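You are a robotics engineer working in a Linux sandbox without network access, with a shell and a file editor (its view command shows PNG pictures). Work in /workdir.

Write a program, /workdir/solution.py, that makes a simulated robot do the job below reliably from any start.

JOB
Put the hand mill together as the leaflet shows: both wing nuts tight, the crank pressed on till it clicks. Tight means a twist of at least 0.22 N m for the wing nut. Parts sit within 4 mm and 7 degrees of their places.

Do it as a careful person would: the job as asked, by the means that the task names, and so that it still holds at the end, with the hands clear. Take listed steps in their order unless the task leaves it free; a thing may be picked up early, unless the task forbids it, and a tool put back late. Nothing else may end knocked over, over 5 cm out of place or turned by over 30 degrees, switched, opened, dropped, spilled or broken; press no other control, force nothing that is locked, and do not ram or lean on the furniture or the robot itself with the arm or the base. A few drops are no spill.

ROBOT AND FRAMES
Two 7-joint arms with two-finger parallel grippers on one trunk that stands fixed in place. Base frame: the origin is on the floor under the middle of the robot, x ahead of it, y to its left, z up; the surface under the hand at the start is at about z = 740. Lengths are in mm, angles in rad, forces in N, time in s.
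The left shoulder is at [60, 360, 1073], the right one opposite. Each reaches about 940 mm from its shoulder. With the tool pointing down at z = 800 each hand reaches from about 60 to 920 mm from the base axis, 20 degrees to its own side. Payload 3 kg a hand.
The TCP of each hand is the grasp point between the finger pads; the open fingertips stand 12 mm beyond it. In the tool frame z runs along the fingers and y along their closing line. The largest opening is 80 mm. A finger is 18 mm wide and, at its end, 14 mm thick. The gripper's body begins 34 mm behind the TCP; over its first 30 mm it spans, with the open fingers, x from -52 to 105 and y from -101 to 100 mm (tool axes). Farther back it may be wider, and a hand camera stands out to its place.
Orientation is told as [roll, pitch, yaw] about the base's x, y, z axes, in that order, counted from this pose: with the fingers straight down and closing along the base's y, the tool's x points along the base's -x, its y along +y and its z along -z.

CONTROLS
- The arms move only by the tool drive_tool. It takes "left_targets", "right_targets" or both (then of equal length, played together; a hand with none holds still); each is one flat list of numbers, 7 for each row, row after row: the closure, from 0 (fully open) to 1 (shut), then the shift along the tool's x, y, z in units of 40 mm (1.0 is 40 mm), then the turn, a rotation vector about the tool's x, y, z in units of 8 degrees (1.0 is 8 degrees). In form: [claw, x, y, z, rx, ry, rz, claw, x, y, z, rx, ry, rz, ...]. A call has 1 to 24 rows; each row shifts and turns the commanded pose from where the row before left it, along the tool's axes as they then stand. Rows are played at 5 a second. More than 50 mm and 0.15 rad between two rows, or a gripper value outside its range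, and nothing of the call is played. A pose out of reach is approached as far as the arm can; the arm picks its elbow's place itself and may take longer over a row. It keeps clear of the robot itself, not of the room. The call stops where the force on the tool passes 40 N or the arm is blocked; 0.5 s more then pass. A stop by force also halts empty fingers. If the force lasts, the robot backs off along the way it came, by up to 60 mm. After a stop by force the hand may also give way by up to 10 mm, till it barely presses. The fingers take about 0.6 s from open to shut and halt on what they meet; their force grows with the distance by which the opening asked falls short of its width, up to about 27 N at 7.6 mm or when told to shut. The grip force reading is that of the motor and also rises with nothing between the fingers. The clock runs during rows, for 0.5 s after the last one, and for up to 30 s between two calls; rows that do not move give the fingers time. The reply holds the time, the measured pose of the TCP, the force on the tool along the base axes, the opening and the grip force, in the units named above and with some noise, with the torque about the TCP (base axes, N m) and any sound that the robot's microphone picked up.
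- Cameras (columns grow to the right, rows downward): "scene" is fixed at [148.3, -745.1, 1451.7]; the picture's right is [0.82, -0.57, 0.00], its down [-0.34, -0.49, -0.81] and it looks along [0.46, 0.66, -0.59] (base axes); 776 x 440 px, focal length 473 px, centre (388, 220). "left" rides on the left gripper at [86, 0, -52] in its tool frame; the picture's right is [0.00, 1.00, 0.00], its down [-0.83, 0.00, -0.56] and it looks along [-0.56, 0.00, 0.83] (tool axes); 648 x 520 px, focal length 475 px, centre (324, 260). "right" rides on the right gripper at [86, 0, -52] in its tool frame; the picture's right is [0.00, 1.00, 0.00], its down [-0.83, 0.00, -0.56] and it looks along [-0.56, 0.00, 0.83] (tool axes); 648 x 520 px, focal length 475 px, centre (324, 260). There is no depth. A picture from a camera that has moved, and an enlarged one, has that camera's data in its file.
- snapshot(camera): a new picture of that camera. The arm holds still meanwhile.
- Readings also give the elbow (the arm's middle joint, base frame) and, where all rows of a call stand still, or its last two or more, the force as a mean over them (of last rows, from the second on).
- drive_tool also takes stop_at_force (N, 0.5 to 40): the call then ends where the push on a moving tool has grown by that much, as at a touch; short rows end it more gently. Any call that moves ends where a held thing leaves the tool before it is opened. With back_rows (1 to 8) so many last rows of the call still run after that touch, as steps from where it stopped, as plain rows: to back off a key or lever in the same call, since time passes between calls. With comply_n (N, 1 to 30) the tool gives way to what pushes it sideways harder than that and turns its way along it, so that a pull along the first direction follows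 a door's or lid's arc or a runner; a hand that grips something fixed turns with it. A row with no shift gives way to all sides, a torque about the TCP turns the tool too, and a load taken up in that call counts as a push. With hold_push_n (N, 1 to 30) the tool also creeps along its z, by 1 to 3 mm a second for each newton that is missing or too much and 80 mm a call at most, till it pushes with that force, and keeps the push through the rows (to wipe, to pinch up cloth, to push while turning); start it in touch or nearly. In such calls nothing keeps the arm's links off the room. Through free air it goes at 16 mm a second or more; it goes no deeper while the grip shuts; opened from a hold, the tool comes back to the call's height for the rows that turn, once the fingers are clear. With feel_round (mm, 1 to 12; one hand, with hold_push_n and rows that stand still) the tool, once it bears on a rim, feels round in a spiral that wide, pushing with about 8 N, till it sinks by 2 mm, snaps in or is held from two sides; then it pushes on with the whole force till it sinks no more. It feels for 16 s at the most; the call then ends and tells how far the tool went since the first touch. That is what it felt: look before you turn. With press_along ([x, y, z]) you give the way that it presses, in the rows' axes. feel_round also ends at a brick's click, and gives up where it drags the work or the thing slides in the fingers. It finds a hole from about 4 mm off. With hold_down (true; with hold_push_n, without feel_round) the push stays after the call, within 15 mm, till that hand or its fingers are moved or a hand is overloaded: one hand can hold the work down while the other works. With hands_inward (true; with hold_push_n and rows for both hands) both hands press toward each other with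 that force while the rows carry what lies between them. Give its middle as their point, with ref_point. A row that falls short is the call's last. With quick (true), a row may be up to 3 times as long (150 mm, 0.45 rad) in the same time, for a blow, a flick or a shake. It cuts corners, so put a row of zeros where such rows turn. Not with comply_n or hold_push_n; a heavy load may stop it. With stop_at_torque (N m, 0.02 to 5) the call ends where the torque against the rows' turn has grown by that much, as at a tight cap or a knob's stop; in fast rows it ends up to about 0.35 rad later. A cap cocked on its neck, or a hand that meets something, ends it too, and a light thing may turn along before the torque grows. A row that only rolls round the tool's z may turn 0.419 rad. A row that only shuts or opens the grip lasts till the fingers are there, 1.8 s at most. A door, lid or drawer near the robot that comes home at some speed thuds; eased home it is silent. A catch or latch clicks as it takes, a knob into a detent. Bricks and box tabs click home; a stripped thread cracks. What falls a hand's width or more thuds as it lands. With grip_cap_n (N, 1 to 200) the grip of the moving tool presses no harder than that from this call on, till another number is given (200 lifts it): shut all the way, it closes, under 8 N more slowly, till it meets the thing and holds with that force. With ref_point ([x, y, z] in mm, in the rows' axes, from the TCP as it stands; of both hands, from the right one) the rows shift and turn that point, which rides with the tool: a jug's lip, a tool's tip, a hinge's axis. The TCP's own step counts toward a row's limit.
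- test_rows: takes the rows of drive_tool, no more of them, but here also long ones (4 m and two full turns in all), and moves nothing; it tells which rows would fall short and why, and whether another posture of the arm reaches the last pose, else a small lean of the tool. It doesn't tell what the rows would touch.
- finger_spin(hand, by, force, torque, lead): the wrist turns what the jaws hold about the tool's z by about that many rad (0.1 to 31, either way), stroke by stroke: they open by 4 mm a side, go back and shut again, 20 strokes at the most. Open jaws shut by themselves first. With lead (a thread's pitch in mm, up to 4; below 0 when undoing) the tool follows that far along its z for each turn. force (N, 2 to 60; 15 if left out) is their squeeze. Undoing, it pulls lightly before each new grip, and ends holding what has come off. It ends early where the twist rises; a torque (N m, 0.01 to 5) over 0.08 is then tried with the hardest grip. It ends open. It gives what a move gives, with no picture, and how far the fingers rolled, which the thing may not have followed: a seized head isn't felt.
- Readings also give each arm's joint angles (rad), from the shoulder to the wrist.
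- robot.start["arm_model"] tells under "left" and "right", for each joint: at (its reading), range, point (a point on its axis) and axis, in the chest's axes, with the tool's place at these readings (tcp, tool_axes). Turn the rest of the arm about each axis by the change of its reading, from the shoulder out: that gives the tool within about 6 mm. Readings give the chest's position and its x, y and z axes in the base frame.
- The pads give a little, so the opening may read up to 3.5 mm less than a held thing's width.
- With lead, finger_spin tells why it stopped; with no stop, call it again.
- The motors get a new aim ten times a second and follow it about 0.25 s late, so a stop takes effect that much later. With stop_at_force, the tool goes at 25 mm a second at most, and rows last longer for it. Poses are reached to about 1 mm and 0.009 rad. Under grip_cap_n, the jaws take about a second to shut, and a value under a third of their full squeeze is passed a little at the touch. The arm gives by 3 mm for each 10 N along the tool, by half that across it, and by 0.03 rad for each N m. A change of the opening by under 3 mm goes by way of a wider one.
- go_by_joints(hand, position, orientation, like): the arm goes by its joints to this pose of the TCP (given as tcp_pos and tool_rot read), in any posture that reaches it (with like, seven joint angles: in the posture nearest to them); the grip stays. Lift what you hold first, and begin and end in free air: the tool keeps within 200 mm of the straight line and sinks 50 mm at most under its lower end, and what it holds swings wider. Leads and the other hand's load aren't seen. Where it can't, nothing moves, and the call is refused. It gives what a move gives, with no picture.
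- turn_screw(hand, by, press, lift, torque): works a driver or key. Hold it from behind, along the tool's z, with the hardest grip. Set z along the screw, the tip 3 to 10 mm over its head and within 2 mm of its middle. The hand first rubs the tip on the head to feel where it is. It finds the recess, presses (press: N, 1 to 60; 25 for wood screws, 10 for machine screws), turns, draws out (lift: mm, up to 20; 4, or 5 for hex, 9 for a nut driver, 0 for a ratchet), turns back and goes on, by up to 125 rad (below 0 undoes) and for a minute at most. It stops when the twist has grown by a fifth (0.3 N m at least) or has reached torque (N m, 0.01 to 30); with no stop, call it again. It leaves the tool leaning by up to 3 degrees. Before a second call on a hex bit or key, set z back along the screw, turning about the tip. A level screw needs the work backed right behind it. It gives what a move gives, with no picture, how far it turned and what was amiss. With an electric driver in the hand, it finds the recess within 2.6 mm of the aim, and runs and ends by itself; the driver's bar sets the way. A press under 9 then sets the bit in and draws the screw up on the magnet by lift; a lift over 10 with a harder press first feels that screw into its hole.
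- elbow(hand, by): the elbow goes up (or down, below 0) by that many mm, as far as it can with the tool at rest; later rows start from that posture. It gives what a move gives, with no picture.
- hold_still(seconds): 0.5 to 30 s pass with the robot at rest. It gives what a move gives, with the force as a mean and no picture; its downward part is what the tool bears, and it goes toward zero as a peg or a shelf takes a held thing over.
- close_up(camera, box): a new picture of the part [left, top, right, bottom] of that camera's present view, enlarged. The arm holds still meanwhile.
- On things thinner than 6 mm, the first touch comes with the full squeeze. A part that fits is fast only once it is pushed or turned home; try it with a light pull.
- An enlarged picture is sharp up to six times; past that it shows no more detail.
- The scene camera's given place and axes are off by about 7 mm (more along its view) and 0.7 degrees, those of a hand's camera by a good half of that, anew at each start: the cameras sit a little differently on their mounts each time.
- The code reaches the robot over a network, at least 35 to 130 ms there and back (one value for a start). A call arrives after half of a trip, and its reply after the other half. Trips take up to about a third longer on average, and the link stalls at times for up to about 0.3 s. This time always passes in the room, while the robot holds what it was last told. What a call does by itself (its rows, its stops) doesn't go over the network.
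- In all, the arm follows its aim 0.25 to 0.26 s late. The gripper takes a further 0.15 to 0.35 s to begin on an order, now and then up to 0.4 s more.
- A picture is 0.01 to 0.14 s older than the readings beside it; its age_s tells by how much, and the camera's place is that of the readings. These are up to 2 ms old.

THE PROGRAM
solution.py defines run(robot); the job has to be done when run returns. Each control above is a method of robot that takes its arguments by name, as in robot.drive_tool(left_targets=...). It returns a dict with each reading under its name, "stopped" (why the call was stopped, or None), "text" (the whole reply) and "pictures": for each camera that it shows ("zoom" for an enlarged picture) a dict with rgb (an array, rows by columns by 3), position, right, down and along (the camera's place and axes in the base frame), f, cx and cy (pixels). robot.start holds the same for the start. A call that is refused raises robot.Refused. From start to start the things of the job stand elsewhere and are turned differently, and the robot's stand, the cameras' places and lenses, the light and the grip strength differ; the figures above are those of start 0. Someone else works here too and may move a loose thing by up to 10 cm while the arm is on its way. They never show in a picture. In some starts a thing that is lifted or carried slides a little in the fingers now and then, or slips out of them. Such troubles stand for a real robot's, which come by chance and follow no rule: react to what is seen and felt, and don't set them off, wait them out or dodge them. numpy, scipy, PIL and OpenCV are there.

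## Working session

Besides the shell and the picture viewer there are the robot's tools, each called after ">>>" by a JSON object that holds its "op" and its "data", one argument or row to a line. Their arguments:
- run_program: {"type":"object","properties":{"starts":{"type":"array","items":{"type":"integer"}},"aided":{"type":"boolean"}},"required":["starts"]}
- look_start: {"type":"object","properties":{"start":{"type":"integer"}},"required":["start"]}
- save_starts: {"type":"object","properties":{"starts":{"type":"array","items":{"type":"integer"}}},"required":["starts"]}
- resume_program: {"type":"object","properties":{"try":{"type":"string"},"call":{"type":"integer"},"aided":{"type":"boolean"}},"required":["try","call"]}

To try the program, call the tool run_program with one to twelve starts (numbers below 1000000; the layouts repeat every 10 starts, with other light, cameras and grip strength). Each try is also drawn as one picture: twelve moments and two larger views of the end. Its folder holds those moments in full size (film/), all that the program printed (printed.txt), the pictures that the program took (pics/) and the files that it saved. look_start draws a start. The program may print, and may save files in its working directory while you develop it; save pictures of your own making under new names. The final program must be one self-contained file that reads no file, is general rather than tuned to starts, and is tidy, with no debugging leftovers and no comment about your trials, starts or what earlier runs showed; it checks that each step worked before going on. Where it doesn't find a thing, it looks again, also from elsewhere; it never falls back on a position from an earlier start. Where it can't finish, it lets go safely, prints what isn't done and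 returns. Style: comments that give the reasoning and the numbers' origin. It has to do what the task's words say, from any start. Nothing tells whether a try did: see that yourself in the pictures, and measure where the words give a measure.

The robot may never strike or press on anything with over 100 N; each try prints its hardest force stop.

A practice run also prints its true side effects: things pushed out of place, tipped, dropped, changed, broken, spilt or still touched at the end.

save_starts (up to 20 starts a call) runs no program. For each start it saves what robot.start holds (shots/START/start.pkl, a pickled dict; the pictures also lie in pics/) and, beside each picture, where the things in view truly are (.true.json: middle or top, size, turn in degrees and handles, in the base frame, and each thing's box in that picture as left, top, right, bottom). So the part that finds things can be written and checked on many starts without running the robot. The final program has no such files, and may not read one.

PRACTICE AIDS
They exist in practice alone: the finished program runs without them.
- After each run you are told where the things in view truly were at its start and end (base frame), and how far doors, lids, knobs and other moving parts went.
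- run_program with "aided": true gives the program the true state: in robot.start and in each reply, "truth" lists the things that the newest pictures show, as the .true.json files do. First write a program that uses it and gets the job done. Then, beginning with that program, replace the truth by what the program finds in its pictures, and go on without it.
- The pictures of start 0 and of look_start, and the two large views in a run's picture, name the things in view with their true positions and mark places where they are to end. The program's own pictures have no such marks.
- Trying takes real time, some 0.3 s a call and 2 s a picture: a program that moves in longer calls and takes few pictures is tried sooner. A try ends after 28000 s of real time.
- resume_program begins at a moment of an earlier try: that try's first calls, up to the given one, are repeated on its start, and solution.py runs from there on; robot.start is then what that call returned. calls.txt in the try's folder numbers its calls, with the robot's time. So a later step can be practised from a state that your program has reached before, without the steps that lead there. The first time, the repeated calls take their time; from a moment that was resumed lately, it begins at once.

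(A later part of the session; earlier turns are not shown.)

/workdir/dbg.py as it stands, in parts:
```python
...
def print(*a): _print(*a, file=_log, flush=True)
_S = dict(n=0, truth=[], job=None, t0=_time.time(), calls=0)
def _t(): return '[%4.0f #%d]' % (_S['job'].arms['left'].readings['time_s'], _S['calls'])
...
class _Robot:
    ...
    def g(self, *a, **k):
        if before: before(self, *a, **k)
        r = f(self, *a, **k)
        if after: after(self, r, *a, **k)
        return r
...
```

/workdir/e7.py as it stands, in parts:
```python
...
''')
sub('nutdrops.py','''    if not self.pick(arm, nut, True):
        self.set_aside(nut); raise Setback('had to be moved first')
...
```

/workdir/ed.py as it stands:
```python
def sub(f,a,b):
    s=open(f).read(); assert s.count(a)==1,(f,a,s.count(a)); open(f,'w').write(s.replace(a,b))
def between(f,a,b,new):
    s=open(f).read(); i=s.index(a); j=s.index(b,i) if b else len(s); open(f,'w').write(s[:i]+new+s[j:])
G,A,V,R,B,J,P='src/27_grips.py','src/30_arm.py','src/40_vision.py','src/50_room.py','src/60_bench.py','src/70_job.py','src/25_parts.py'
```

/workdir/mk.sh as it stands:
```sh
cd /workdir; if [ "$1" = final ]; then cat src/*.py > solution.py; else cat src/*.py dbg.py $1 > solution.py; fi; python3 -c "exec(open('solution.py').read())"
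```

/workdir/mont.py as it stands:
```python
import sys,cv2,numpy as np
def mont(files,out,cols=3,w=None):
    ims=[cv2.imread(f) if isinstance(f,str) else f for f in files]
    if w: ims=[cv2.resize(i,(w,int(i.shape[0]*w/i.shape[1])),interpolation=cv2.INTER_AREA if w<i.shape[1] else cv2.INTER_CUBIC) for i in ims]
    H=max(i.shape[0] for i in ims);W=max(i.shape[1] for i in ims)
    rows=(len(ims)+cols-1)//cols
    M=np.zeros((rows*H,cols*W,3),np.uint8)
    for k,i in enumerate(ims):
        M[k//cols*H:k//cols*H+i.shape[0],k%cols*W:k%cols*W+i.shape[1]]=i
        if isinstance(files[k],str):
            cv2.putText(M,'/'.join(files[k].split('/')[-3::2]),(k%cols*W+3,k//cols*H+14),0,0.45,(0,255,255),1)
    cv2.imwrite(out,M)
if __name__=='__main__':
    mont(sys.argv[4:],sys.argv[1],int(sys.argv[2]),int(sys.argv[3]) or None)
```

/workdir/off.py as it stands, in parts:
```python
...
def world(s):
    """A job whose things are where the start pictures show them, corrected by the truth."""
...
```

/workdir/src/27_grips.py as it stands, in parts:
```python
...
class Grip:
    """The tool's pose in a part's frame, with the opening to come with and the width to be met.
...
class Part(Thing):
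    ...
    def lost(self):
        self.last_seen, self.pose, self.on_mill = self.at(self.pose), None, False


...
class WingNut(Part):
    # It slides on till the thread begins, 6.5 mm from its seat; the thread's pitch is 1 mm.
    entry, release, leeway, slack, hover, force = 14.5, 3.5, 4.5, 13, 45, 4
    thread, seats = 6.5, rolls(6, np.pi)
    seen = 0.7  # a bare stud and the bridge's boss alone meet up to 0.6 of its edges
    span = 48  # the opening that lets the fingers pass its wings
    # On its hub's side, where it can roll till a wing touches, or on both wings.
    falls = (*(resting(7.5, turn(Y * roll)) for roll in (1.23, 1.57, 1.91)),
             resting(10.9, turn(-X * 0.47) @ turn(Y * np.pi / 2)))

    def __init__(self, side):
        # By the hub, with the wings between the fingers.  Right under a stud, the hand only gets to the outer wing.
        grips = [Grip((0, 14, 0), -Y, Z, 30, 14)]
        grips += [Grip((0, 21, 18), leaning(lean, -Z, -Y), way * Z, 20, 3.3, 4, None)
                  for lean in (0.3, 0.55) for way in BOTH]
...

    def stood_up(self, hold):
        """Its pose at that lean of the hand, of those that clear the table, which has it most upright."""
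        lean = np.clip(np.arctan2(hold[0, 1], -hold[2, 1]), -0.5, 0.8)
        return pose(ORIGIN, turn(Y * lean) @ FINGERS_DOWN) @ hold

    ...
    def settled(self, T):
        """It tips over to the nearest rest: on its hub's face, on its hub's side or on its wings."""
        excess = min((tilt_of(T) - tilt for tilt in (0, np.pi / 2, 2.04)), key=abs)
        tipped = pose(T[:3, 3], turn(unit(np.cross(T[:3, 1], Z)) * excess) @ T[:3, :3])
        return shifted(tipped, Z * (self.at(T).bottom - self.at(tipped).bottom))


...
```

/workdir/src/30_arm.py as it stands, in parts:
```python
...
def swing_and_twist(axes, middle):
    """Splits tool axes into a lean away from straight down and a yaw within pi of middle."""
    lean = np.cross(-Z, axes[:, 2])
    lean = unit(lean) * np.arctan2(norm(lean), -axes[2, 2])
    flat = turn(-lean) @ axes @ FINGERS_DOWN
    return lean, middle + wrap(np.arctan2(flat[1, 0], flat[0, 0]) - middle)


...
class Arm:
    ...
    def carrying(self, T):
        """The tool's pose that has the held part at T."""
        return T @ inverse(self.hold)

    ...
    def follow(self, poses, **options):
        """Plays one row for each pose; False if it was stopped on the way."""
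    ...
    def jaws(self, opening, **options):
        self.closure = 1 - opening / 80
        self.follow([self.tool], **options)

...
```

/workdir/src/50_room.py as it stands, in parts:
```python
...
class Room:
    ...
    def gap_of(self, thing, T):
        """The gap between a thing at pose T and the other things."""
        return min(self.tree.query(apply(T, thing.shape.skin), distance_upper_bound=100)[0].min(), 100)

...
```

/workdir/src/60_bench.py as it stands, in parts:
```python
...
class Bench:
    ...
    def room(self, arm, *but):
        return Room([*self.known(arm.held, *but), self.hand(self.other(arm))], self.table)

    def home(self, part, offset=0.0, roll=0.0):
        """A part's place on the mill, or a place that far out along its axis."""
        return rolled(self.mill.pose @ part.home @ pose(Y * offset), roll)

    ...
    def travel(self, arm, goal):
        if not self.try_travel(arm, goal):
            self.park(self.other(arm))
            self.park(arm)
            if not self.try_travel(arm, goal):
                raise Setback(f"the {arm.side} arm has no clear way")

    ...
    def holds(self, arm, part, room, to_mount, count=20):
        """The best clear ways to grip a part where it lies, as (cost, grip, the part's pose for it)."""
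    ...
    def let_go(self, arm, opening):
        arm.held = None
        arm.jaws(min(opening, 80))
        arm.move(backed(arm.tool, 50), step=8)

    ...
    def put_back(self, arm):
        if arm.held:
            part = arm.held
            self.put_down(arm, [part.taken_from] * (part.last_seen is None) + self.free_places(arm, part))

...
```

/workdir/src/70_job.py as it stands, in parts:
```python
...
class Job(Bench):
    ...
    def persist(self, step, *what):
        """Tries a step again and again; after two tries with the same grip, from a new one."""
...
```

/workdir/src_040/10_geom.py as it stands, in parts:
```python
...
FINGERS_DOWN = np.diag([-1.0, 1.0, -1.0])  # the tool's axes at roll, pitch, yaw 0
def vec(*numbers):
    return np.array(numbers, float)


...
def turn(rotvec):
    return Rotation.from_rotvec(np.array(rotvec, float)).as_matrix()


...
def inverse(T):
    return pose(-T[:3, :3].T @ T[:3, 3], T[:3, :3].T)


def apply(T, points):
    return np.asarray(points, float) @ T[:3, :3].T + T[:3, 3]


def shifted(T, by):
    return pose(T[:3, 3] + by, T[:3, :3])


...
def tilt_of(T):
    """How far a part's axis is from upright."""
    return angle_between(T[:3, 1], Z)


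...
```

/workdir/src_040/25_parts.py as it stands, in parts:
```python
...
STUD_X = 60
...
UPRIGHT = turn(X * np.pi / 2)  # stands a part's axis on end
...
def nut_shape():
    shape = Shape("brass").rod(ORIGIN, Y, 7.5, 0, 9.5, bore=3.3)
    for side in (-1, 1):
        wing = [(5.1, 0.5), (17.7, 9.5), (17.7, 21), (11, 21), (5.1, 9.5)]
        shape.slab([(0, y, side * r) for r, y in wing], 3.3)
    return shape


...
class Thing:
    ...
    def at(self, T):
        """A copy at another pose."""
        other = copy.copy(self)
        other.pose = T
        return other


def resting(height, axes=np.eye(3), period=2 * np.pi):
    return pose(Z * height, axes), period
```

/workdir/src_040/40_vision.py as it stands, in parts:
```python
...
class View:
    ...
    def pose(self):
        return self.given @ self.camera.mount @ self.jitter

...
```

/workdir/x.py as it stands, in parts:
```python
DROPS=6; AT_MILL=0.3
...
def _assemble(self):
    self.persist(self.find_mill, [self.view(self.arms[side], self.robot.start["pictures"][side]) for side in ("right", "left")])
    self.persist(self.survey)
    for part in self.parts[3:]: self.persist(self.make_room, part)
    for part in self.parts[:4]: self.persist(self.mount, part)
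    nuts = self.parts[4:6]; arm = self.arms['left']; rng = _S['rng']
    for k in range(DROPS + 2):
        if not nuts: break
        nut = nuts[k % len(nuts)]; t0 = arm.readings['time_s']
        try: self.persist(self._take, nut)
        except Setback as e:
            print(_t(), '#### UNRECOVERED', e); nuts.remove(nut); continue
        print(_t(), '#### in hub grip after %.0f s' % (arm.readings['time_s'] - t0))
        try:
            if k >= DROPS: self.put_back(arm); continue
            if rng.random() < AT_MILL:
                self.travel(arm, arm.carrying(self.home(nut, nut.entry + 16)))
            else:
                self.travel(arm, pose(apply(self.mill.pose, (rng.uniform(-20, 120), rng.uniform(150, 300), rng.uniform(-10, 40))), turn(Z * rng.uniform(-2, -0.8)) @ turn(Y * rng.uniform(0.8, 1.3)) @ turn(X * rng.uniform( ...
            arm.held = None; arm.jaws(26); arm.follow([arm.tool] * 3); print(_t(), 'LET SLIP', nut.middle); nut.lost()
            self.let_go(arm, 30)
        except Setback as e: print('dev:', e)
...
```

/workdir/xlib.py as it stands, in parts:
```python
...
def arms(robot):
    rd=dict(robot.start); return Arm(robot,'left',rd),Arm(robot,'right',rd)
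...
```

```bash
cd /workdir; for s in 71 72 76 79; do echo "=== $s"; awk '/== DONE bridge/{f=1} f' runs/041_start$s/log.txt | grep -v "reach:" | grep -v "cannot be gripped" | cut -c1-190 | head -95; done
```

```text
=== 71
[ 352 #296] == DONE bridge real 566
[ 360 #301] no wing nut s0.35 34
[ 360 #301] LOST wing nut [610.5  80.  750.7] [([780.0, 205.0, 751.0], 0, -25.0), ([578.0, 153.0, 751.0], 0, 65.0)]
[ 374 #311] examine wing nut True s1.71 e0.74  [578.7 153.5 750.3] tilt 2  err[ 0.7  0.5 -0.7] tilt0 [35, 36, 37]
[ 380 #315] saw wing nut [578.2 153.7 750.2] s1.68  err[ 0.2  0.7 -0.8] tilt0 38
[ 392 #324] pick wing nut True 14.2 0
[ 392 #324] #### in hub grip after 40 s
dev: the left arm has no clear way
[ 404 #331]  held wing nut e0.82 e0.87  slide [-0.6 -0.5 -6.3] [153.1  23.2 -12. ] rel [  22.6  373.  -107.7] [1709.8 -368.4 -316.1]  err[ 1.7  4.4 -1.9] tilt1 [39]
[ 411 #336]    touch left left [-0.9 -0.2 -2.1] F [ 0.3 -0.4 -0.5] w 14.2
[ 414 #338] put down
[ 424 #342] saw wing nut [779.1 205.4 750.3] s1.66  err[-0.9  0.4 -0.7] tilt0 40
[ 436 #351] pick wing nut True 14.5 0
[ 436 #351] #### in hub grip after 35 s
dev: the left arm has no clear way
[ 457 #360]  held wing nut e0.89  slide [-0.9  0.7  0.9] [ 31.3 -13.4 -33.4] rel [  69.1  289.9 -105.5] [1397.3  910.5  853.5]  err[ 0.2 -0.9  0.5] tilt1 [41]
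[ 465 #367]    touch left left [-0.  -0.2 -5.1] F [ 0.2 -0.5 -0.2] w 14.5
[ 468 #369] put down
[ 478 #373] saw wing nut [608.9 274.8 750.5] s1.63  err[-0.1  0.8 -0.5] tilt0 42
[ 490 #384] pick wing nut True 14.2 0
[ 490 #384] #### in hub grip after 44 s
     [ 495 #387] STOP None ['heard: thud'] [-0.1 -0.3 -0.4] [591.4 -40.9 879.4] 26.5
[ 497 #388] LET SLIP [592.3 -44.4 879.9]
[ 497 #388] LOST wing nut [592.3 -44.4 879.9] [([779.0, 207.0, 751.0], 0, -24.0), ([611.0, -80.0, 747.0], 90, 35.0)]
[ 512 #395] saw wing nut [778.2 206.3 750.2] s1.65  err[-0.8 -0.7 -0.8] tilt0 43
[ 522 #403] pick wing nut True 14.5 0
[ 522 #403] #### in hub grip after 22 s
     [ 534 #408] STOP None ['heard: thud'] [ 0.5  0.6 -0.6] [710.5 -40.7 881.2] 26.4
[ 537 #409] LET SLIP [711.1 -43.4 881.2]
[ 537 #409] LOST wing nut [711.1 -43.4 881.2] [([711.0, -70.0, 751.0], 0, -94.0), ([611.0, -80.0, 747.0], 90, 35.0)]
[ 557 #421] examine wing nut True s1.77 e0.73  [711.1 -70.1 750.3] tilt 2  err[ 0.1 -0.1 -0.7] tilt0 [44, 45, 46]
[ 557 #421] pick wing nut False 80.1 
[ 568 #427] saw wing nut [710.7 -71.  750.3] s1.59  err[-0.3 -1.  -0.7] tilt0 47
[ 584 #442] pick wing nut True 14.4 5
[ 587 #445]  held wing nut e0.87  slide [-0.  -1.3  1. ] [ 4.9  9.1 24.4] rel [ 139.3  126.9 -105.1] [  92.  2205.6 2192.8]  err[-0.1 -0.1 -0.3] tilt1 [48]
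[ 594 #450]    touch left left [-0.   0.7 -3.9] F [ 0.  -0.4  0.1] w 14.3
[ 597 #452] put down
[ 604 #456] saw wing nut [730.1  39.  750.6] s1.69  err[ 0.1 -0.  -0.4] tilt0 49
[ 616 #466] pick wing nut True 14.2 0
[ 616 #466] #### in hub grip after 76 s
dev: the left arm has no clear way
[ 625 #473]  held wing nut e0.89  slide [-0.7  1.8  1.1] [ 46.   -8.9 -20.6] rel [  20.   362.7 -103.4] [1517.3 -678.6 -682.7]  err[-1.5 -0.9  0.5] tilt0 [50]
[ 629 #475]    touch left left [ 0.4 -1.1 -5. ] F [ 0.1  0.3 -0.3] w 14.2
[ 633 #477] put down
[ 646 #487] examine wing nut True s1.72 e0.68  [610.7 -80.2 746.4] tilt 88  err[-0.3 -0.2 -0.6] tilt90 [51, 52, 53]
[ 646 #487] pick wing nut False 79.8 
[ 650 #489] pick wing nut False 79.8 
[ 655 #491] pick wing nut False 79.9 
[ 655 #491] pick wing nut False 79.8 
[ 656 #493] pick wing nut False 79.8 
[ 658 #495] pick wing nut False 79.9 
[ 660 #499] pick wing nut False 79.8 
[ 661 #501] pick wing nut False 79.8 
[ 662 #503] pick wing nut False 79.9 
[ 662 #503] pick wing nut False 79.8 
[ 664 #505] pick wing nut False 79.8 
[ 665 #507] pick wing nut False 79.9 
[ 667 #511] pick wing nut False 79.8 
[ 668 #513] pick wing nut False 79.8 
[ 670 #515] pick wing nut False 79.9 
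[ 670 #515] pick wing nut False 79.8 
[ 671 #517] pick wing nut False 79.8 
[ 673 #519] pick wing nut False 79.9 
[ 675 #523] pick wing nut False 79.8 
[ 676 #525] pick wing nut False 79.8 
[ 677 #527] pick wing nut False 79.9 
[ 677 #527] pick wing nut False 79.8 
[ 678 #529] pick wing nut False 79.8 
[ 680 #531] pick wing nut False 79.9 
[ 682 #535] pick wing nut False 79.8 
[ 683 #537] pick wing nut False 79.8 
[ 684 #539] pick wing nut False 79.9 
[ 684 #539] pick wing nut False 79.8 
[ 686 #541] pick wing nut False 79.8 
[ 687 #543] pick wing nut False 79.9 
[ 690 #547] pick wing nut False 79.8 
[ 690 #549] pick wing nut False 79.8 
[ 692 #551] pick wing nut False 79.9 
[ 697 #555] saw wing nut [611.1 280.9 750.7] s1.63  err[ 0.1 -0.1 -0.3] tilt0 54
[ 711 #568] pick wing nut True 14.2 0
[ 711 #568] #### in hub grip after 20 s
[ 713 #571]  held wing nut e0.89  slide [-0.   1.3  1. ] [22.  -1.1 11.8] rel [  19.7  365.1 -104.4] [1483.3 -669.8 -647.3]  err[-1.8 -1.   0.5] tilt0 [55]
[ 720 #577]    touch left left [-0.   0.5 -4.9] F [ 0.2 -0.1  0.7] w 14.2
[ 723 #579] put down
[ 724 #582] saw wing nut [612.  280.9 750.8] s1.63  err[ 0.  -0.1 -0.2] tilt0 56
[ 737 #594] pick wing nut True 14.3 0
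[ 737 #594] #### in hub grip after 14 s
[ 739 #597]  held wing nut e0.88  slide [-0.5  1.   0.6] [31.6  2.3 -5.5] rel [  19.7  364.  -104. ] [1499.4 -666.7 -657.5]  err[-0.8 -0.3 -0.1] tilt0 [57]
[ 744 #600]    touch left left [ 0.4 -0.4 -4.6] F [0.1 0.7 0. ] w 14.3
[ 747 #602] put down
Not done: wing nut, wing nut, crank, hopper
=== 72
[ 353 #310] == DONE bridge real 582
[ 358 #314] saw wing nut [593.  108.1 750.8] s1.71  err[ 0.  -0.9 -0.2] tilt0 40
[ 374 #329] pick wing nut True 14.1 0
[ 374 #329] #### in hub grip after 20 s
dev: the left arm has no clear way
[ 386 #336]  held wing nut e0.86  slide [-0.5  0.1  0. ] [  6.5 125.7   5.2] rel [   0.3   92.2 -105.2] [  59.1 2223.2 2187.9]  err[ 0.3 -0.6 -0.4] tilt0 [41]
[ 391 #339]    touch left left [ 0.9 -0.2 -4.5] F [ 0.1 -0.4  0.6] w 14.0
[ 394 #341] put down
[ 398 #344] no wing nut s0.27 42
[ 398 #344] LOST wing nut [730.2 219.9 751.1] [([702.0, 300.0, 751.0], 0, 10.0), ([592.0, 110.0, 751.0], 0, -99.0)]
[ 412 #354] examine wing nut True s1.66 e0.63  [702.6 299.7 751. ] tilt 1  err[ 0.6 -0.3 -0. ] tilt0 [43, 44, 45]
[ 418 #358] saw wing nut [703.  299.8 750.8] s1.68  err[ 1.  -0.2 -0.2] tilt0 46
[ 427 #363] pick wing nut True 13.8 0
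[ 427 #363] #### in hub grip after 46 s
     [ 432 #366] STOP None ['heard: thud'] [ 0.8 -0.5  0.4] [710.5  60.1 881.4] 26.1
[ 434 #367] LET SLIP [711.4  57.6 881.4]
[ 434 #367] LOST wing nut [711.4  57.6 881.4] [([711.0, 33.0, 751.0], 0, 91.0), ([592.0, 110.0, 751.0], 0, -99.0)]
[ 445 #373] saw wing nut [591.9 108.7 750.6] s1.73  err[-0.1 -1.3 -0.4] tilt0 47
[ 457 #383] pick wing nut True 14.2 0
[ 457 #383] #### in hub grip after 20 s
     [ 458 #387] STOP stopped in row 15 (left hand): the held thing left the tool; the commanded pose is now the measured one ['heard: thud'] [-0.2  0.1 -0.2] [ 558.3  518.9 1081.9] 0.0
[ 462 #387] LOST wing nut [ 558.   519.2 1078.9] [([711.0, 33.0, 751.0], 0, 91.0), ([563.0, 499.0, 751.0], 0, -53.0)]
dev: the wing nut slipped out of the fingers
[ 475 #397] examine wing nut True s1.66 e0.64  [711.9  32.7 750.7] tilt 4  err[ 0.9 -0.3 -0.3] tilt0 [48, 49, 50]
[ 475 #397] pick wing nut False 80.1 
[ 485 #403] saw wing nut [711.3  32.  750.6] s1.55  err[ 0.3 -1.  -0.4] tilt0 51
[ 500 #418] pick wing nut True 13.8 5
[ 503 #421]  held wing nut e0.86  slide [ 0.7 -2.8  0.7] [10.8  3.3 42. ] rel [  21.4  125.9 -103.5] [ 747.4 1813.3 1770.4]  err[-0.4 -0.5 -0.4] tilt2 [52]
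[ 507 #423]    touch left left [ 0.9  0.6 -3.6] F [-0.7  0.8  0.2] w 13.8
[ 510 #425] put down
[ 517 #429] saw wing nut [729.8 139.6 750.8] s1.66  err[ 0.8 -0.4 -0.2] tilt0 53
[ 529 #439] pick wing nut True 14.1 0
[ 529 #439] #### in hub grip after 67 s
     [ 536 #443] STOP None ['heard: thud'] [ 0.4 -0.1  0.9] [645.  146.6 913.4] 26.1
[ 539 #444] LET SLIP [644.8 149.5 911.5]
[ 539 #444] LOST wing nut [644.8 149.5 911.5] [([626.0, 294.0, 751.0], 180, 99.0), ([563.0, 499.0, 751.0], 0, -53.0)]
[ 555 #456] examine wing nut True s1.67 e0.59  [563.9 499.2 750.7] tilt 2  err[ 0.9  0.2 -0.3] tilt0 [54, 55, 56]
[ 562 #460] saw wing nut [563.1 498.7 750.6] s1.69  err[ 0.1 -0.3 -0.4] tilt0 57
[ 576 #471] pick wing nut True 14.2 0
[ 576 #471] #### in hub grip after 34 s
dev: the left arm has no clear way
[ 583 #478]  held wing nut e0.86  slide [-0.1 -0.1 -1.4] [28.6  3.1  0.2] rel [  22.6  363.1 -105.3] [ 1164.9 -1325.3 -1298.8]  err[ 1.2  0.  -1.2] tilt0 [58]
[ 590 #485]    touch left left [ 1.1  0.3 -3.3] F [ 0.4 -0.1 -0.5] w 14.2
[ 593 #487] put down
[ 606 #497] examine wing nut False s1.55 e0.51  [59, 60, 61]
[ 619 #506] examine wing nut False s1.52 e0.53  [62, 63, 64]
[ 637 #516] examine wing nut False s1.55 e0.47  [65, 66, 67]
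[ 655 #526] examine wing nut False s1.54 e0.43  [68, 69, 70]
[ 669 #535] examine wing nut False s1.52 e0.44  [71, 72, 73]
[ 683 #544] examine wing nut False s1.50 e0.49  [74, 75, 76]
[ 689 #547] examine wing nut False s0.00  [77]
[ 691 #550] examine wing nut False s0.47  [78]
[ 695 #553] examine wing nut False s0.00  [79]
[ 709 #562] examine wing nut False s1.55 e0.46  [80, 81, 82]
[ 714 #565] examine wing nut False s0.00  [83]
[ 729 #577] examine wing nut False s1.52 e0.48  [84, 85, 86]
[ 742 #586] examine wing nut False s1.54 e0.47  [87, 88, 89]
[ 756 #595] examine wing nut False s1.46 e0.47  [90, 91, 92]
[ 762 #598] examine wing nut False s0.00  [93]
[ 764 #601] examine wing nut False s0.00  [94]
[ 767 #604] examine wing nut False s0.00  [95]
[ 769 #607] examine wing nut False s0.00  [96]
[ 772 #610] examine wing nut False s0.00  [97]
[ 774 #613] examine wing nut False s0.00  [98]
Trying again: the wing nut is not to be seen.
[ 788 #625] examine wing nut False s1.57 e0.46  [99, 100, 101]
[ 802 #634] examine wing nut False s1.51 e0.51  [102, 103, 104]
[ 821 #644] examine wing nut False s1.51 e0.44  [105, 106, 107]
[ 839 #654] examine wing nut False s1.53 e0.44  [108, 109, 110]
[ 853 #663] examine wing nut False s1.52 e0.47  [111, 112, 113]
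[ 868 #672] examine wing nut False s1.53 e0.47  [114, 115, 116]
[ 873 #675] examine wing nut False s0.00  [117]
[ 876 #678] examine wing nut False s0.00  [118]
[ 879 #681] examine wing nut False s0.00  [119]
[ 893 #690] examine wing nut False s1.50 e0.48  [120, 121, 122]
[ 899 #693] examine wing nut False s0.00  [123]
[ 914 #705] examine wing nut False s1.46 e0.48  [124, 125, 126]
[ 927 #714] examine wing nut False s1.54 e0.46  [127, 128, 129]
[ 941 #723] examine wing nut False s1.44 e0.50  [130, 131, 132]
[ 948 #726] examine wing nut False s0.00  [133]
[ 950 #729] examine wing nut False s0.00  [134]
[ 953 #732] examine wing nut False s0.00  [135]
[ 955 #735] examine wing nut False s0.00  [136]
[ 958 #738] examine wing nut False s0.00  [137]
[ 960 #741] examine wing nut False s0.00  [138]
Trying again: the wing nut is not to be seen.
[ 976 #757] examine wing nut False s1.49 e0.45  [139, 140, 141]
[ 989 #766] examine wing nut False s1.48 e0.49  [142, 143, 144]
[1009 #776] examine wing nut False s1.49 e0.44  [145, 146, 147]
[1028 #786] examine wing nut False s1.54 e0.42  [148, 149, 150]
[1042 #795] examine wing nut False s1.51 e0.45  [151, 152, 153]
[1057 #804] examine wing nut False s1.54 e0.46  [154, 155, 156]
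[1062 #807] examine wing nut False s0.53  [157]
[1065 #810] examine wing nut False s0.00  [158]
[1069 #813] examine wing nut False s0.00  [159]
=== 76
[ 284 #239] == DONE bridge real 480
[ 290 #243] saw wing nut [814.2 117.2 750.6] s1.73  err[ 0.2  0.2 -0.4] tilt0 32
[ 307 #258] pick wing nut True 14.1 0
[ 307 #258] #### in hub grip after 23 s
dev: the left arm has no clear way
[ 334 #267]  held wing nut e0.88  slide [ 0.7 -0.3 -0.3] [ 4.3  3.2 -1.2] rel [ 177.8  153.8 -103.5] [1356.6  946.4  943.9]  err[ 0.6  0.4 -0.3] tilt0 [33]
[ 339 #270]    touch left left [-0.4  0.4 -3.5] F [0.1 0.6 1.3] w 14.1
[ 342 #272] put down
[ 349 #276] saw wing nut [715.8 264.1 750.6] s1.72  err[ 0.8 -0.9 -0.4] tilt0 34
[ 364 #289] pick wing nut True 14.2 0
[ 364 #289] #### in hub grip after 42 s
     [ 370 #293] STOP None ['heard: thud'] [ 0.2 -0.5 -0.8] [759.2   9.6 880.2] 26.2
[ 372 #294] LET SLIP [759.5   6.4 880.3]
[ 372 #294] LOST wing nut [759.5   6.4 880.3] [([814.0, 116.0, 751.0], 0, 159.0), ([762.0, -18.0, 751.0], 0, 88.0)]
[ 387 #301] saw wing nut [814.4 116.6 750.5] s1.73  err[ 0.4  0.6 -0.5] tilt0 35
[ 397 #306] pick wing nut True 14.2 0
[ 397 #306] #### in hub grip after 21 s
dev: the left arm has no clear way
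[ 420 #315]  held wing nut e0.88  slide [0.6 0.1 0.6] [-37.6   7.6   1.1] rel [ 174.7  152.3 -105.1] [1328.2  923.9  954.5]  err[0.2 0.1 0.1] tilt0 [36]
[ 427 #321]    touch left left [ 1.4 -0.9 -4.4] F [ 0.   0.6 -0.2] w 14.2
[ 430 #323] put down
[ 450 #334] examine wing nut True s1.65 e0.72  [762.5 -17.9 750.8] tilt 2  err[ 0.5  0.1 -0.2] tilt0 [37, 38, 39]
[ 450 #334] pick wing nut False 80.2 
[ 462 #341] saw wing nut [762.2 -18.5 750.6] s1.60  err[ 0.2 -0.5 -0.4] tilt0 40
[ 477 #353] pick wing nut True 14.0 5
[ 481 #356]  held wing nut e0.88  slide [-0.2 -2.3 -1. ] [-14.2  -2.  -20.3] rel [ -99.5  125.4 -103.9] [1454.4 -618.3 -659.8]  err[ 0.7  0.6 -0.1] tilt1 [41]
[ 489 #363]    touch left left [ 0.1 -0.7 -4. ] F [0.1 0.3 0.3] w 13.9
[ 492 #365] put down
[ 501 #370] saw wing nut [660.5  90.6 750.7] s1.71  err[ 1.5 -0.4 -0.3] tilt0 42
[ 515 #381] pick wing nut True 13.9 0
[ 515 #381] #### in hub grip after 106 s
     [ 519 #384] STOP None ['heard: thud'] [ 0.1 -0.4  0.5] [760.   11.  879.7] 26.2
[ 521 #385] LET SLIP [760.    7.8 880.2]
[ 521 #385] LOST wing nut [760.    7.8 880.2] [([812.0, 117.0, 751.0], 0, 159.0), ([760.0, -17.0, 751.0], 0, 91.0)]
[ 536 #392] saw wing nut [812.3 117.5 750.3] s1.72  err[ 0.3  0.5 -0.7] tilt0 43
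[ 552 #406] pick wing nut True 14.0 0
[ 552 #406] #### in hub grip after 27 s
     [ 564 #411] STOP None ['heard: thud'] [-0.4 -0.1 -0.1] [639.1   9.4 879.2] 26.1
[ 566 #412] LET SLIP [639.7   5.6 879.1]
[ 566 #412] LOST wing nut [639.7   5.6 879.1] [([640.0, -18.0, 751.0], 0, 91.0), ([760.0, -17.0, 751.0], 0, 91.0)]
[ 586 #424] examine wing nut True s1.71 e0.79  [640.  -17.8 750.9] tilt 1  err[ 0.   0.2 -0.1] tilt0 [44, 45, 46]
[ 586 #424] pick wing nut False 79.9 
[ 599 #431] saw wing nut [639.6 -18.  750.8] s1.52  err[-0.4  0.  -0.2] tilt0 47
[ 612 #442] pick wing nut True 13.8 5
[ 616 #445]  held wing nut e0.87  slide [-0.2 -1.7 -0.2] [-24.9  -1.6 -10.4] rel [-101.   125.7 -104.7] [1459.  -579.8 -600.4]  err[0.2 0.  0.1] tilt0 [48]
[ 623 #452]    touch left left [-0.  -0.9 -4. ] F [ 0.4  0.4 -0.2] w 13.8
[ 626 #454] put down
[ 634 #458] saw wing nut [660.5  89.6 750.6] s1.73  err[ 1.5 -0.4 -0.4] tilt0 49
[ 648 #469] pick wing nut True 14.3 0
[ 648 #469] #### in hub grip after 78 s
     [ 656 #473] STOP None ['heard: thud'] [-0.7  0.4  0.4] [700.8 220.3 910.8] 26.1
[ 659 #474] LET SLIP [701.7 223.6 908.5]
[ 659 #474] LOST wing nut [701.7 223.6 908.5] [([724.0, 409.0, 751.0], 180, 84.0), ([760.0, -17.0, 751.0], 0, 91.0)]
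[ 677 #486] examine wing nut True s1.70 e0.71  [760.6 -16.7 751. ] tilt 0  err[0.6 0.3 0. ] tilt0 [50, 51, 52]
[ 677 #486] pick wing nut False 79.5 
[ 687 #492] saw wing nut [760.1 -16.3 750.8] s1.58  err[ 0.1  0.7 -0.2] tilt0 53
[ 701 #503] pick wing nut True 13.7 5
[ 705 #506]  held wing nut e0.87  slide [ 0.2 -1.6 -0.2] [-18.7  17.1 -15.6] rel [ 141.   126.4 -104.4] [1545.1   46.9    6.8]  err[ 0.2  1.2 -0.3] tilt0 [54]
[ 709 #509]    touch left left [ 0.5  0.9 -3.8] F [ 0.6  0.2 -0.1] w 13.7
[ 712 #511] put down
[ 716 #515] saw wing nut [780.3  88.4 751. ] s1.70  err[ 0.3 -0.6 -0. ] tilt0 55
[ 730 #526] pick wing nut True 13.9 0
[ 730 #526] #### in hub grip after 68 s
[ 734 #529]  held wing nut e0.88  slide [-0.1 -0.6 -0.3] [-15.7   4.2  -3.2] rel [ 140.8  124.6 -105.5] [ 716.5 1750.8 1757.4]  err[-0.6  0.2 -0.4] tilt0 [56]
[ 742 #536]    touch left left [-0.9 -0.4 -3.4] F [-0.4 -0.2  0.6] w 13.9
[ 745 #538] put down
[ 763 #549] examine wing nut False s1.57 e0.51  [57, 58, 59]
[ 779 #558] examine wing nut False s1.57 e0.52  [60, 61, 62]
[ 800 #568] examine wing nut True s1.59 e0.57  [726.3 406.8 748.1] tilt 164  err[ 2.3 -2.2 -2.9] tilt180 [63, 64, 65]
[ 800 #568] pick wing nut False 80.0 
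[ 804 #570] pick wing nut False 80.0 
[ 806 #572] pick wing nut False 79.8 
[ 806 #572] pick wing nut False 80.0 
[ 807 #574] pick wing nut False 80.0 
[ 808 #576] pick wing nut False 79.8 
[ 810 #580] pick wing nut False 80.0 
[ 811 #582] pick wing nut False 80.0 
[ 812 #584] pick wing nut False 79.8 
[ 812 #584] pick wing nut False 80.0 
[ 813 #586] pick wing nut False 80.0 
[ 814 #588] pick wing nut False 79.8 
[ 816 #592] pick wing nut False 80.0 
[ 816 #594] pick wing nut False 80.0 
[ 818 #596] pick wing nut False 79.8 
[ 818 #596] pick wing nut False 80.0 
[ 818 #598] pick wing nut False 80.0 
[ 820 #600] pick wing nut False 79.8 
[ 822 #604] pick wing nut False 80.0 
[ 822 #606] pick wing nut False 80.0 
[ 823 #608] pick wing nut False 79.8 
[ 823 #608] pick wing nut False 80.0 
[ 824 #610] pick wing nut False 80.0 
[ 825 #612] pick wing nut False 79.8 
[ 827 #616] pick wing nut False 80.0 
[ 828 #618] pick wing nut False 80.0 
=== 79
[ 337 #278] == DONE bridge real 548
[ 344 #282] saw wing nut [731.5 400.2 750.9] s1.58  err[-0.5  0.2 -0.1] tilt0 34
[ 359 #294] pick wing nut True 14.6 0
[ 359 #294] #### in hub grip after 22 s
dev: the left arm has no clear way
[ 369 #301]  held wing nut e0.87  slide [ 0.4 -0.4  0.6] [ -16.  -161.6   -1.3] rel [ 141.5  288.2 -105.1] [ 1233.2 -1156.5 -1153.3]  err[-0.5  0.3  0. ] tilt0 [35]
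[ 377 #308]    touch left left [ 0.2  0.5 -4. ] F [0.7 0.1 0. ] w 14.1
[ 380 #310] put down
[ 383 #313] saw wing nut [820.3 315.1 750.2] s1.66  err[ 0.3  0.1 -0.8] tilt0 36
[ 398 #326] pick wing nut True 14.1 0
[ 398 #326] #### in hub grip after 33 s
     [ 403 #329] STOP None ['heard: thud'] [ 0.4  0.1 -0.5] [710.  159.8 879.6] 26.3
[ 405 #330] LET SLIP [710.7 155.5 879.9]
[ 405 #330] LOST wing nut [710.7 155.5 879.9] [([732.0, 400.0, 751.0], 0, 13.0), ([706.0, 140.0, 753.0], 41, -100.0)]
[ 413 #335] saw wing nut [731.7 400.1 750.8] s1.57  err[-0.3  0.1 -0.2] tilt0 37
[ 426 #346] pick wing nut True 14.3 0
[ 426 #346] #### in hub grip after 18 s
dev: the left arm has no clear way
[ 434 #353]  held wing nut e0.87  slide [ 0.8 -1.1  0.6] [  0.9 134.2  16.7] rel [ 140.   282.  -103.3] [1344.  -961.1 -922.6]  err[-1.1  0.3  0.8] tilt0 [38]
[ 440 #357]    touch left left [ 0.6 -0.6 -4.3] F [ 0.1  0.6 -0.4] w 14.1
[ 443 #359] put down
[ 458 #369] examine wing nut True s1.65 e0.75  [706.8 140.6 752.5] tilt 41  err[ 0.8  0.6 -0.5] tilt41 [39, 40, 41]
[ 458 #369] pick wing nut False 79.7 
[ 470 #375] saw wing nut [706.3 139.2 752.4] s1.69  err[ 0.3 -0.8 -0.6] tilt41 42
[ 482 #384] pick wing nut True 13.2 5
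[ 485 #387]  held wing nut e0.84  slide [1.  0.2 3.8] [-210.3  -53.2   50. ] rel [-21.5 120.8 -99.8] [ 767.  2097.2 1163.5]  err[-0.9 -1.2 -0.3] tilt37 [43]
[ 493 #394]    touch left left [-0.6 -1.1 -2.9] F [0.4 0.  0.4] w 13.2
[ 497 #396] put down
[ 506 #400] saw wing nut [688.1 236.8 750.7] s1.63  err[ 0.1 -0.2 -0.3] tilt0 44
[ 519 #411] pick wing nut True 14.3 0
[ 519 #411] #### in hub grip after 89 s
dev: the left arm has no clear way
[ 527 #418]  held wing nut e0.89  slide [0.4 1.  0. ] [ 1.8 -4.6  9.2] rel [-100.9  361.8 -104.7] [1397.9 -858.3 -854.3]  err[ 0.3 -0.9  0.6] tilt0 [45]
[ 535 #424]    touch left left [-0.8  1.4 -3.4] F [ 0.7  0.2 -0.2] w 14.3
[ 538 #426] put down
[ 541 #429] saw wing nut [731.9 401.5 750.6] s1.59  err[-0.1 -0.5 -0.4] tilt0 46
[ 553 #439] pick wing nut True 14.3 0
[ 553 #439] #### in hub grip after 29 s
dev: the left arm has no clear way
[ 562 #446]  held wing nut e0.87  slide [1.3 0.6 0.2] [ 20.5 105.6  16.9] rel [ 143.8  282.8 -107.1] [1341.5 -992.8 -937.5]  err[-0.4  0.1 -0. ] tilt1 [47]
[ 570 #453]    touch left left [ 0.3 -0.6 -4.6] F [ 0.  -0.5  0.2] w 14.4
[ 574 #455] put down
[ 577 #458] saw wing nut [611.3 479.7 751.1] s1.53  err[-0.7 -0.3  0.1] tilt0 48
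[ 593 #473] pick wing nut True 13.8 0
[ 593 #473] #### in hub grip after 35 s
dev: the left arm has no clear way
[ 600 #480]  held wing nut e0.86  slide [0.3 1.7 2.8] [-101.7    6.3   15.6] rel [-102.5  363.2 -105.8] [1292.2 -818.  -880.5]  err[-1.4 -0.8  1.4] tilt0 [49]
[ 607 #485]    touch left left [ 0.8 -0.1 -5.4] F [ 0.1  0.3 -0.4] w 13.8
[ 610 #487] put down
[ 613 #490] saw wing nut [731.6 403.8 750.5] s1.54  err[ 0.6 -0.2 -0.5] tilt0 50
[ 628 #502] pick wing nut True 14.3 0
[ 628 #502] #### in hub grip after 31 s
[ 629 #505]  held wing nut e0.89  slide [-0.7  0.8  0.3] [ 3.1 -1.5 -5. ] rel [ 139.5  289.8 -104.6] [ 1315.6 -1031.7 -1038.9]  err[-0.4 -0.2 -0.4] tilt0 [51]
[ 636 #510]    touch left left [-0.7 -1.  -4.6] F [-0.2 -0.2  0.9] w 14.3
[ 639 #512] put down
[ 643 #515] saw wing nut [612.6 482.1 751.2] s1.55  err[-0.4  0.1  0.2] tilt0 52
[ 656 #526] pick wing nut True 14.2 0
[ 656 #526] #### in hub grip after 16 s
[ 658 #529]  held wing nut e0.86  slide [0.3 1.  1.9] [-116.9   -3.9   14.1] rel [-101.9  364.5 -103.7] [1273.8 -815.6 -883.6]  err[-1.7 -0.4  1.5] tilt1 [53]
[ 663 #532]    touch left left [-1.  -0.3 -5.5] F [-0.7 -0.5 -0.1] w 14.2
[ 666 #534] put down
Not done: wing nut, wing nut, crank, hopper
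```

```bash
cd /workdir && for f in runs/0[23]*/log.txt runs/041*/log.txt; do grep -q "LET SLIP" $f && continue; grep -B3 -A1 -H "slipped out" $f | grep -E "pick |STOP|LOST|held|examine" | cut -c1-230; done | head -90
```

```text
runs/027_start35/log.txt-[ 937 #680] pick crank True 23.5 1
runs/027_start35/log.txt-     [ 937 #682] STOP stopped in row 8 (right hand): the held thing left the tool; the commanded pose is now the measured one [] [-0.4 -0.2  0.2] [ 694.8 -333.8  826.1] 0.0
runs/027_start35/log.txt-[ 939 #682] LOST crank [ 644.6 -332.2  821.6] [([626.0, -391.0, 752.0], 90, -151.0)]
runs/027_start39/log.txt-[  89 #78] pick wing nut True 13.2 41
runs/027_start39/log.txt-[  92 #80] LOST wing nut [769.4 239.  785.9] [([774.0, 236.0, 753.0], 27, 71.0), ([820.0, 315.0, 751.0], 0, -98.0)]
runs/027_start39/log.txt-[ 339 #303]  held wing nut e0.88  slide [-0.4  1.9 -0.3] [48.   8.3  6.9] rel [ 0.1 24.  -0.8] [8.3 4.9 0.6]  err[-0.6  0.3 -0.5] tilt92 [37, 38]
runs/027_start39/log.txt-     [ 341 #306] STOP stopped in row 1 (left hand): the held thing left the tool; the commanded pose is now the measured one [] [0.3 0.1 0.3] [591.1 143.9 879.9] 0.0
runs/027_start39/log.txt-[ 342 #306] LOST wing nut [590.7 142.3 880.1] [([633.0, 93.0, 747.0], 90, 142.0), ([820.0, 315.0, 751.0], 0, -98.0)]
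runs/033_start104/log.txt-     [ 684 #507] STOP None ['heard: thud'] [ 0.8 -0.6  0. ] [709.9 -47.9 879.4] 14.3
runs/033_start104/log.txt-     [ 686 #508] STOP stopped in row 1 (left hand): the held thing left the tool; the commanded pose is now the measured one [] [-0.2 -1.   0.7] [708.9 -47.4 878.4] 0.0
runs/033_start104/log.txt-[ 687 #508] LOST wing nut [708.7 -50.  879.5] []
runs/033_start104/log.txt-[ 694 #512] examine wing nut False s0.89  [45]
runs/033_start106/log.txt-[ 696 #514] pick wing nut True 14.5 0
runs/033_start106/log.txt-     [ 696 #516] STOP stopped in row 14 (left hand): the held thing left the tool; the commanded pose is now the measured one ['heard: thud'] [ 0.5  0.  -0.5] [805.5 100.2 880.5] 0.0
runs/033_start106/log.txt-[ 700 #516] LOST wing nut [805.  100.5 877.2] []
runs/033_start106/log.txt-[ 718 #527] examine wing nut True s1.73 e0.76  [837.9  36.3 752. ] tilt 1  [53, 54, 55]
runs/033_start110/log.txt-[ 304 #260] pick wing nut True 14.2 0
runs/033_start110/log.txt-     [ 304 #262] STOP stopped in row 15 (left hand): the held thing left the tool; the commanded pose is now the measured one [] [-0.6 -0.4 -0.4] [628.6 112.  826.5] 0.0
runs/033_start110/log.txt-[ 307 #262] LOST wing nut [628.6 109.2 824.1] []
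runs/033_start110/log.txt-[ 324 #272] examine wing nut True s1.64 e0.68  [666.9 180.2 747.1] tilt 85  [31, 32, 33]
runs/033_start110/log.txt-     [ 647 #633] STOP stopped in row 19 (left hand): the held thing left the tool; the commanded pose is now the measured one ['heard: thud'] [-1.   1.6 -1. ] [ 560.5  476.1 1061.6] 0.0
runs/033_start110/log.txt-[ 651 #633] LOST wing nut [ 568.5  475.1 1050. ] []
runs/033_start110/log.txt-[ 665 #647] examine wing nut True s1.61 e0.66  [554.6 410.1 746.6] tilt 89  [96, 97, 98]
```

```bash
cd /workdir && cat runs/033_start1*/printed.txt | head -5; for d in runs/033_start*; do echo "$d: $(grep -E '^(Trying|Stopped|Not done|Done)' $d/log.txt | sort | uniq -c | tr '\n' ';' | cut -c1-400)"; done
```

```text
Done: the mill is put together.

Trying again: there is no place to put the wing nut down.
Trying again: there is no place to put the wing nut down.
Trying again: there is no place to put the wing nut down.
runs/033_start100:       1 Done: the mill is put together.;
runs/033_start101:       1 Not done: auger, eared plate, hubbed plate, bridge, wing nut, wing nut, crank, hopper;      1 Stopped: there is no place to put the wing nut down.;      6 Trying again: there is no place to put the wing nut down.;
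runs/033_start102:       1 Done: the mill is put together.;      1 Trying again: the crank did not click.;
runs/033_start103:       1 Done: the mill is put together.;      1 Trying again: the fingers did not get hold of the wing nut.;      2 Trying again: the wing nut keeps being elsewhere.;
runs/033_start104:       1 Not done: wing nut, crank, hopper;      1 Stopped: the wing nut lies where it cannot be gripped.;      5 Trying again: the wing nut lies where it cannot be gripped.;      1 Trying again: the wing nut slipped out of the fingers.;
runs/033_start105:       1 Done: the mill is put together.;      1 Trying again: the crank did not click.;
runs/033_start106:       1 Done: the mill is put together.;      1 Trying again: the fingers did not get hold of the bridge.;      1 Trying again: the wing nut had to be moved first.;      1 Trying again: the wing nut slipped out of the fingers.;
runs/033_start107:       1 Done: the mill is put together.;      1 Trying again: the fingers did not get hold of the wing nut.;
runs/033_start108:       1 Done: the mill is put together.;      1 Trying again: the fingers did not get hold of the wing nut.;      1 Trying again: the wing nut had to be moved first.;
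runs/033_start109:       1 Not done: auger, eared plate, hubbed plate, bridge, wing nut, wing nut, crank, hopper;      1 Stopped: the wing nut lies where it cannot be gripped.;      1 Trying again: the fingers did not get hold of the wing nut.;      5 Trying again: the wing nut lies where it cannot be gripped.;
runs/033_start110:       1 Not done: wing nut, wing nut, crank, hopper;      1 Stopped: the wing nut is not between the fingers.;      1 Trying again: the fingers did not get hold of the wing nut.;      1 Trying again: the wing nut does not go on.;      2 Trying again: the wing nut is not between the fingers.;      2 Trying again: the wing nut slipped out of the fingers.;
runs/033_start111:       1 Not done: auger, eared plate, hubbed plate, bridge, wing nut, wing nut, crank, hopper;      1 Stopped: there is no place to put the wing nut down.;      6 Trying again: there is no place to put the wing nut down.;
```

```bash
cd /workdir && cat > t22.py <<'EOF'
exec(open('off.py').read())
from multiprocessing import Pool
def one(a):
    s,k,r,x,y,n=a; rng=np.random.default_rng(n)
    j=world(s); p=j.parts[k]; rests=(*p.rests,*p.falls)
    for q in j.parts[:k]: q.pose=j.home(q); q.on_mill=q.done=True
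    for q in j.parts[k+1:6]: q.pose=None
    arm=j.arms['left']; room=j.room(arm,p); rest,per=rests[r]
    T=pose(apply(j.mill.pose,(x,y,-140)),turn(Z*rng.uniform(0,7)))@shifted(rest,-apply(rest,p.shape.middle)*(1,1,0))
    if room.gap_of(p,T)<2: return ' '
    p.pose=T
    def ok(a,m,*b): return [(c,g) for c,g,T in j.holds(a,p,j.room(a,p,*b),m,count=4) if abs(swing_and_twist((T@g.pose)[:3,:3],a.easy_yaw)[1]-a.easy_yaw)<2.7]
    for a in j.arms.values():
        if ok(a,False): return a.side[0]
    return '#'
if __name__=='__main__':
    xs=range(-90,131,20); ys=(20,30,40,50,60)
    with Pool(2) as P:
        out=[]
        for r in map(int,sys.argv[1:]):
            R=P.map(one,[(2,4,r,x,y,x*7+y+2000+n) for y in ys for x in xs for n in range(3)])
            R=''.join(R); w=3*len(xs); out.append([' '.join(R[i*w+3*c:i*w+3*c+3] for c in range(len(xs))) for i in range(len(ys))]+['%-47d'%R.count('#')])
        for i,y in enumerate((*ys,0)): print(y,' | '.join(o[i] for o in out))
EOF
time python3 t22.py 0 1 4
```

```text
20 lll lll ### ### ##  ### ### ### ### #ll lll lll | lll lll ### ###  ##  #  ###  ## ### lll lll lll | lll lll   # ### ### #   ### ### ### lll lll lll
30 lll lll ### ### l## ### ### ### ll# lll lll lll | lll lll ### ### ### ### ### ### ##l lll lll lll | lll lll ### ### ### ### ### ### ### lll lll lll
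40 lll lll l#l #l# lll ll# ##l ll# lll lll lll lll | lll lll ### ### ### ### #l# ### lll lll lll lll | lll lll ### ### ### ### ### ### lll lll lll lll
50 lll lll lll lll lll lll lll lll lll lll lll lll | lll lll ll# lll l#l lll lll l## lll lll lll lll | lll lll l## ##l l#l lll lll l## lll lll lll lll
60 lll lll lll lll lll lll lll lll lll lll lll lll | lll lll lll lll lll lll lll lll lll lll lll lll | lll lll lll lll lll lll lll lll lll lll lll lll
0 46                                              | 58                                              | 63                                             
real	4m22.838s
user	6m54.341s
sys	1m30.032s
```

```bash
cd /workdir && cat > e8.py <<'EOF'
from ed import *
between(G,'''    # On its hub's side, where it can roll''','''    def stood_up''','''    # On its hub's side, where it can roll till a wing touches; on both wings' sides or tips; leaning on one wing.
    falls = (*(resting(7.5, turn(Y * roll)) for roll in (1.23, 1.57, 1.91)),
             resting(10.9, turn(-X * 0.47) @ turn(Y * np.pi / 2)), resting(21, UPRIGHT.T, np.pi),
             resting(5, turn(X * 0.85)))

    def __init__(self, side):
        by_the_hub = Grip((0, 14, 0), -Y, Z, 30, 14)  # with the wings between the fingers
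        super().__init__("wing nut", nut_shape(), pose((side * STUD_X, 45, 0)), [by_the_hub], resting(0, UPRIGHT, np.pi))
        self.watch = vec(side * STUD_X, 60, 0), np.pi / 2, 0.8, 330

    def ways_to_grip(self, to_mount):
        return super().ways_to_grip(to_mount) + [(grip, self.pose) for grip in (() if to_mount else self.grips_all_round())]

    def grips_all_round(self):
        """It is small enough to be taken from any side, as it must be from under the mill.  As a last
        resort the hand stops short, with its camera down at the table, and the fingers' very ends take it."""
        fallen = tilt_of(self.pose) > 0.3
        skin, heading = apply(self.pose, self.shape.skin), np.arctan2(self.pose[1, 2], self.pose[0, 2])
        stances = [*itertools.product((-0.5, -0.25, 0, 0.25, 0.5, 0.8), (0, -0.3, 0.3), [0]),
                   *itertools.product([-0.55], [0], (4, 9, 14, 19, 24))]
        for yaw, (lean, aside, short) in itertools.product(heading + np.arange(24) * np.pi / 12, stances):
            level = turn(Z * yaw)
            axes = level @ turn(Y * lean) @ turn(X * aside) @ FINGERS_DOWN
            place = vec(*self.middle[:2], self.bottom + 15 + bool(short)) - short * level[:, 0]
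            if fallen and not short:
                # The pads' lowest edge goes to the wings, one of which may lie flat on the table.
                spot = vec(*apply(self.pose, (0, 15, 0))[:2], self.bottom + 1.5 + 20 * abs(aside))
                place = spot - axes @ vec(np.clip(-14 * lean, -7, 7), 0, 12)
            x, y, z = ((skin - place) @ axes).T
            met = y[(np.abs(x) < 8.5) & (z < 11)] if short else y
            if len(met) < 4:
                continue
            middle = (met.min() + met.max()) / 2
            tool = inverse(self.pose) @ pose(place + middle * axes[:, 1], axes)
            # Gripped askew, it turns as the fingers shut; that is harmless only round its hub.
            hub, *others = np.abs(self.pose[:3, :3].T @ level[:, 1])
            cost = 1 + min(5 * (1 - hub), 20 * (1 - max(others))) + 3 * abs(aside) + short / 3
            if fallen:
                cost += 6 * (tilt_of(self.pose if short else self.stood_up(inverse(tool))) + abs(aside))
            yield Grip(tool[:3, 3], tool[:3, 2], tool[:3, 0], 2 * np.abs(y - middle).max() + 13, np.ptp(met), cost, None)

''')
sub(G,'''on its hub's face, on its hub's side or on its wings."""''','''on its hub's face or side, or on its wings' sides or tips."""''')
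sub(G,'(0, np.pi / 2, 2.04)','(0, np.pi / 2, 2.04, np.pi)')
EOF
python3 e8.py && python3 - <<'EOF'
exec(open('/workdir/off.py').read())
p=WingNut(1)
for T,per in (*p.rests,*p.falls): print(np.degrees(tilt_of(T)), p.at(T).bottom, np.sort(apply(T,p.shape.skin)[:,2])[:6], len(p.shape.skin))
EOF
sed -i 's/for n in range(3)\]/for n in range(2)]/; s/w=3\*len/w=2*len/; s/i\*w+3\*c:i\*w+3\*c+3/i*w+2*c:i*w+2*c+2/; s/%-47d/%-26d/; s/range(-90,131,20)/range(-70,91,20)/; s/ys=(20,30,40,50,60)/ys=(20,30,40,50)/' t22.py; time python3 t22.py 0 1 4 5
```

```text
1.2722218725854067e-14 -1.557114841541776e-15 [-0. -0. -0. -0.  0.  0.] 47
90.0 0.07604695839679021 [0.1 0.1 0.1 0.4 0.4 0.4] 47
90.0 2.3780112394788944e-06 [0.  0.  0.  0.9 0.9 0.9] 47
90.0 0.054585564820523125 [0.1 0.1 0.1 0.4 0.4 0.4] 47
116.92901637114868 -0.08918187256611532 [-0.1 -0.1 -0.1 -0.1  0.7  1.7] 47
180.0 -3.552713678800501e-15 [-0. -0. -0.  0.  0.  0.] 47
41.298587413880036 0.3717877902419282 [0.4 0.5 0.8 1.6 2.7 2.9] 47
20 ll ll ## ## ## ## ## #l ll | ll ll ##  #  # ##  # ll ll | ll    ## ## #  ## ## ll ll | ll ll  # #   #    #  #l ll
30 ll ll #l l# ll #l ## ll ll | ll ll ll l# ll #l l# ll ll | ll ll ## #l l# ## #l ll ll | ll #l ll ll ll #l ## ll ll
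40 ll ll ll ll ll ll ll ll ll | ll ll ll ll ll ll ll ll ll | ll ll l# ll ll ll ll ll ll | ll ll ll ll ll ll ll ll ll
50 ll ll ll ll ll ll ll ll ll | ll ll ll ll ll ll ll ll ll | ll ll ll ll ll ll ll ll ll | ll ll ll ll ll ll ll ll ll
0 16                         | 10                         | 17                         | 9                         
real	3m12.809s
user	5m1.379s
sys	1m16.610s
```

```bash
cd /workdir && python3 - <<'EOF'
s=open('nutdrops.py').read()
i=s.index("    nuts = self.parts[4:6]")
s=s[:i]+'''    global TRIES
    TRIES = 4
    nuts = self.parts[4:6]; arm = self.arms['left']; rng = _S['rng']; n = 0
    for k in range(DROPS + 1):
        if not nuts: break
        nut = nuts[0]; t0 = arm.readings['time_s']
        try: self.persist(self._take, nut)
        except Setback as e:
            print(_t(), '#### UNRECOVERED', e); nuts.remove(nut); continue
        print(_t(), '#### in hub grip after %.0f s' % (arm.readings['time_s'] - t0))
        try:
            if k >= DROPS or _time.time() - _S['t0'] > LIMIT: self.put_back(arm); break
            _S['drop'] = None if rng.random() < AT_MILL else rng.uniform(10, 26)
            self.travel(arm, arm.carrying(self.home(nut, nut.entry + rng.uniform(4, 16), rng.uniform(-1.5, 0)) @ pose((rng.uniform(-10, 10), 0, 0), turn(Z * rng.uniform(-.15, .15)))))
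            _S['drop'] = None
            arm.held = None; arm.jaws(26); arm.follow([arm.tool] * 3); print(_t(), 'LET SLIP', nut.middle); nut.lost()
            self.let_go(arm, 30)
        except Setback as e: print('dev:', e)
Job._take = _take; Job.assemble = _assemble
'''
open('nutdrops.py','w').write(s)
EOF
(echo "DROPS=8; AT_MILL=0.4; LIMIT=1700"; cat nutdrops.py) > x.py; sh mk.sh x.py
```

```text
(no output)
```

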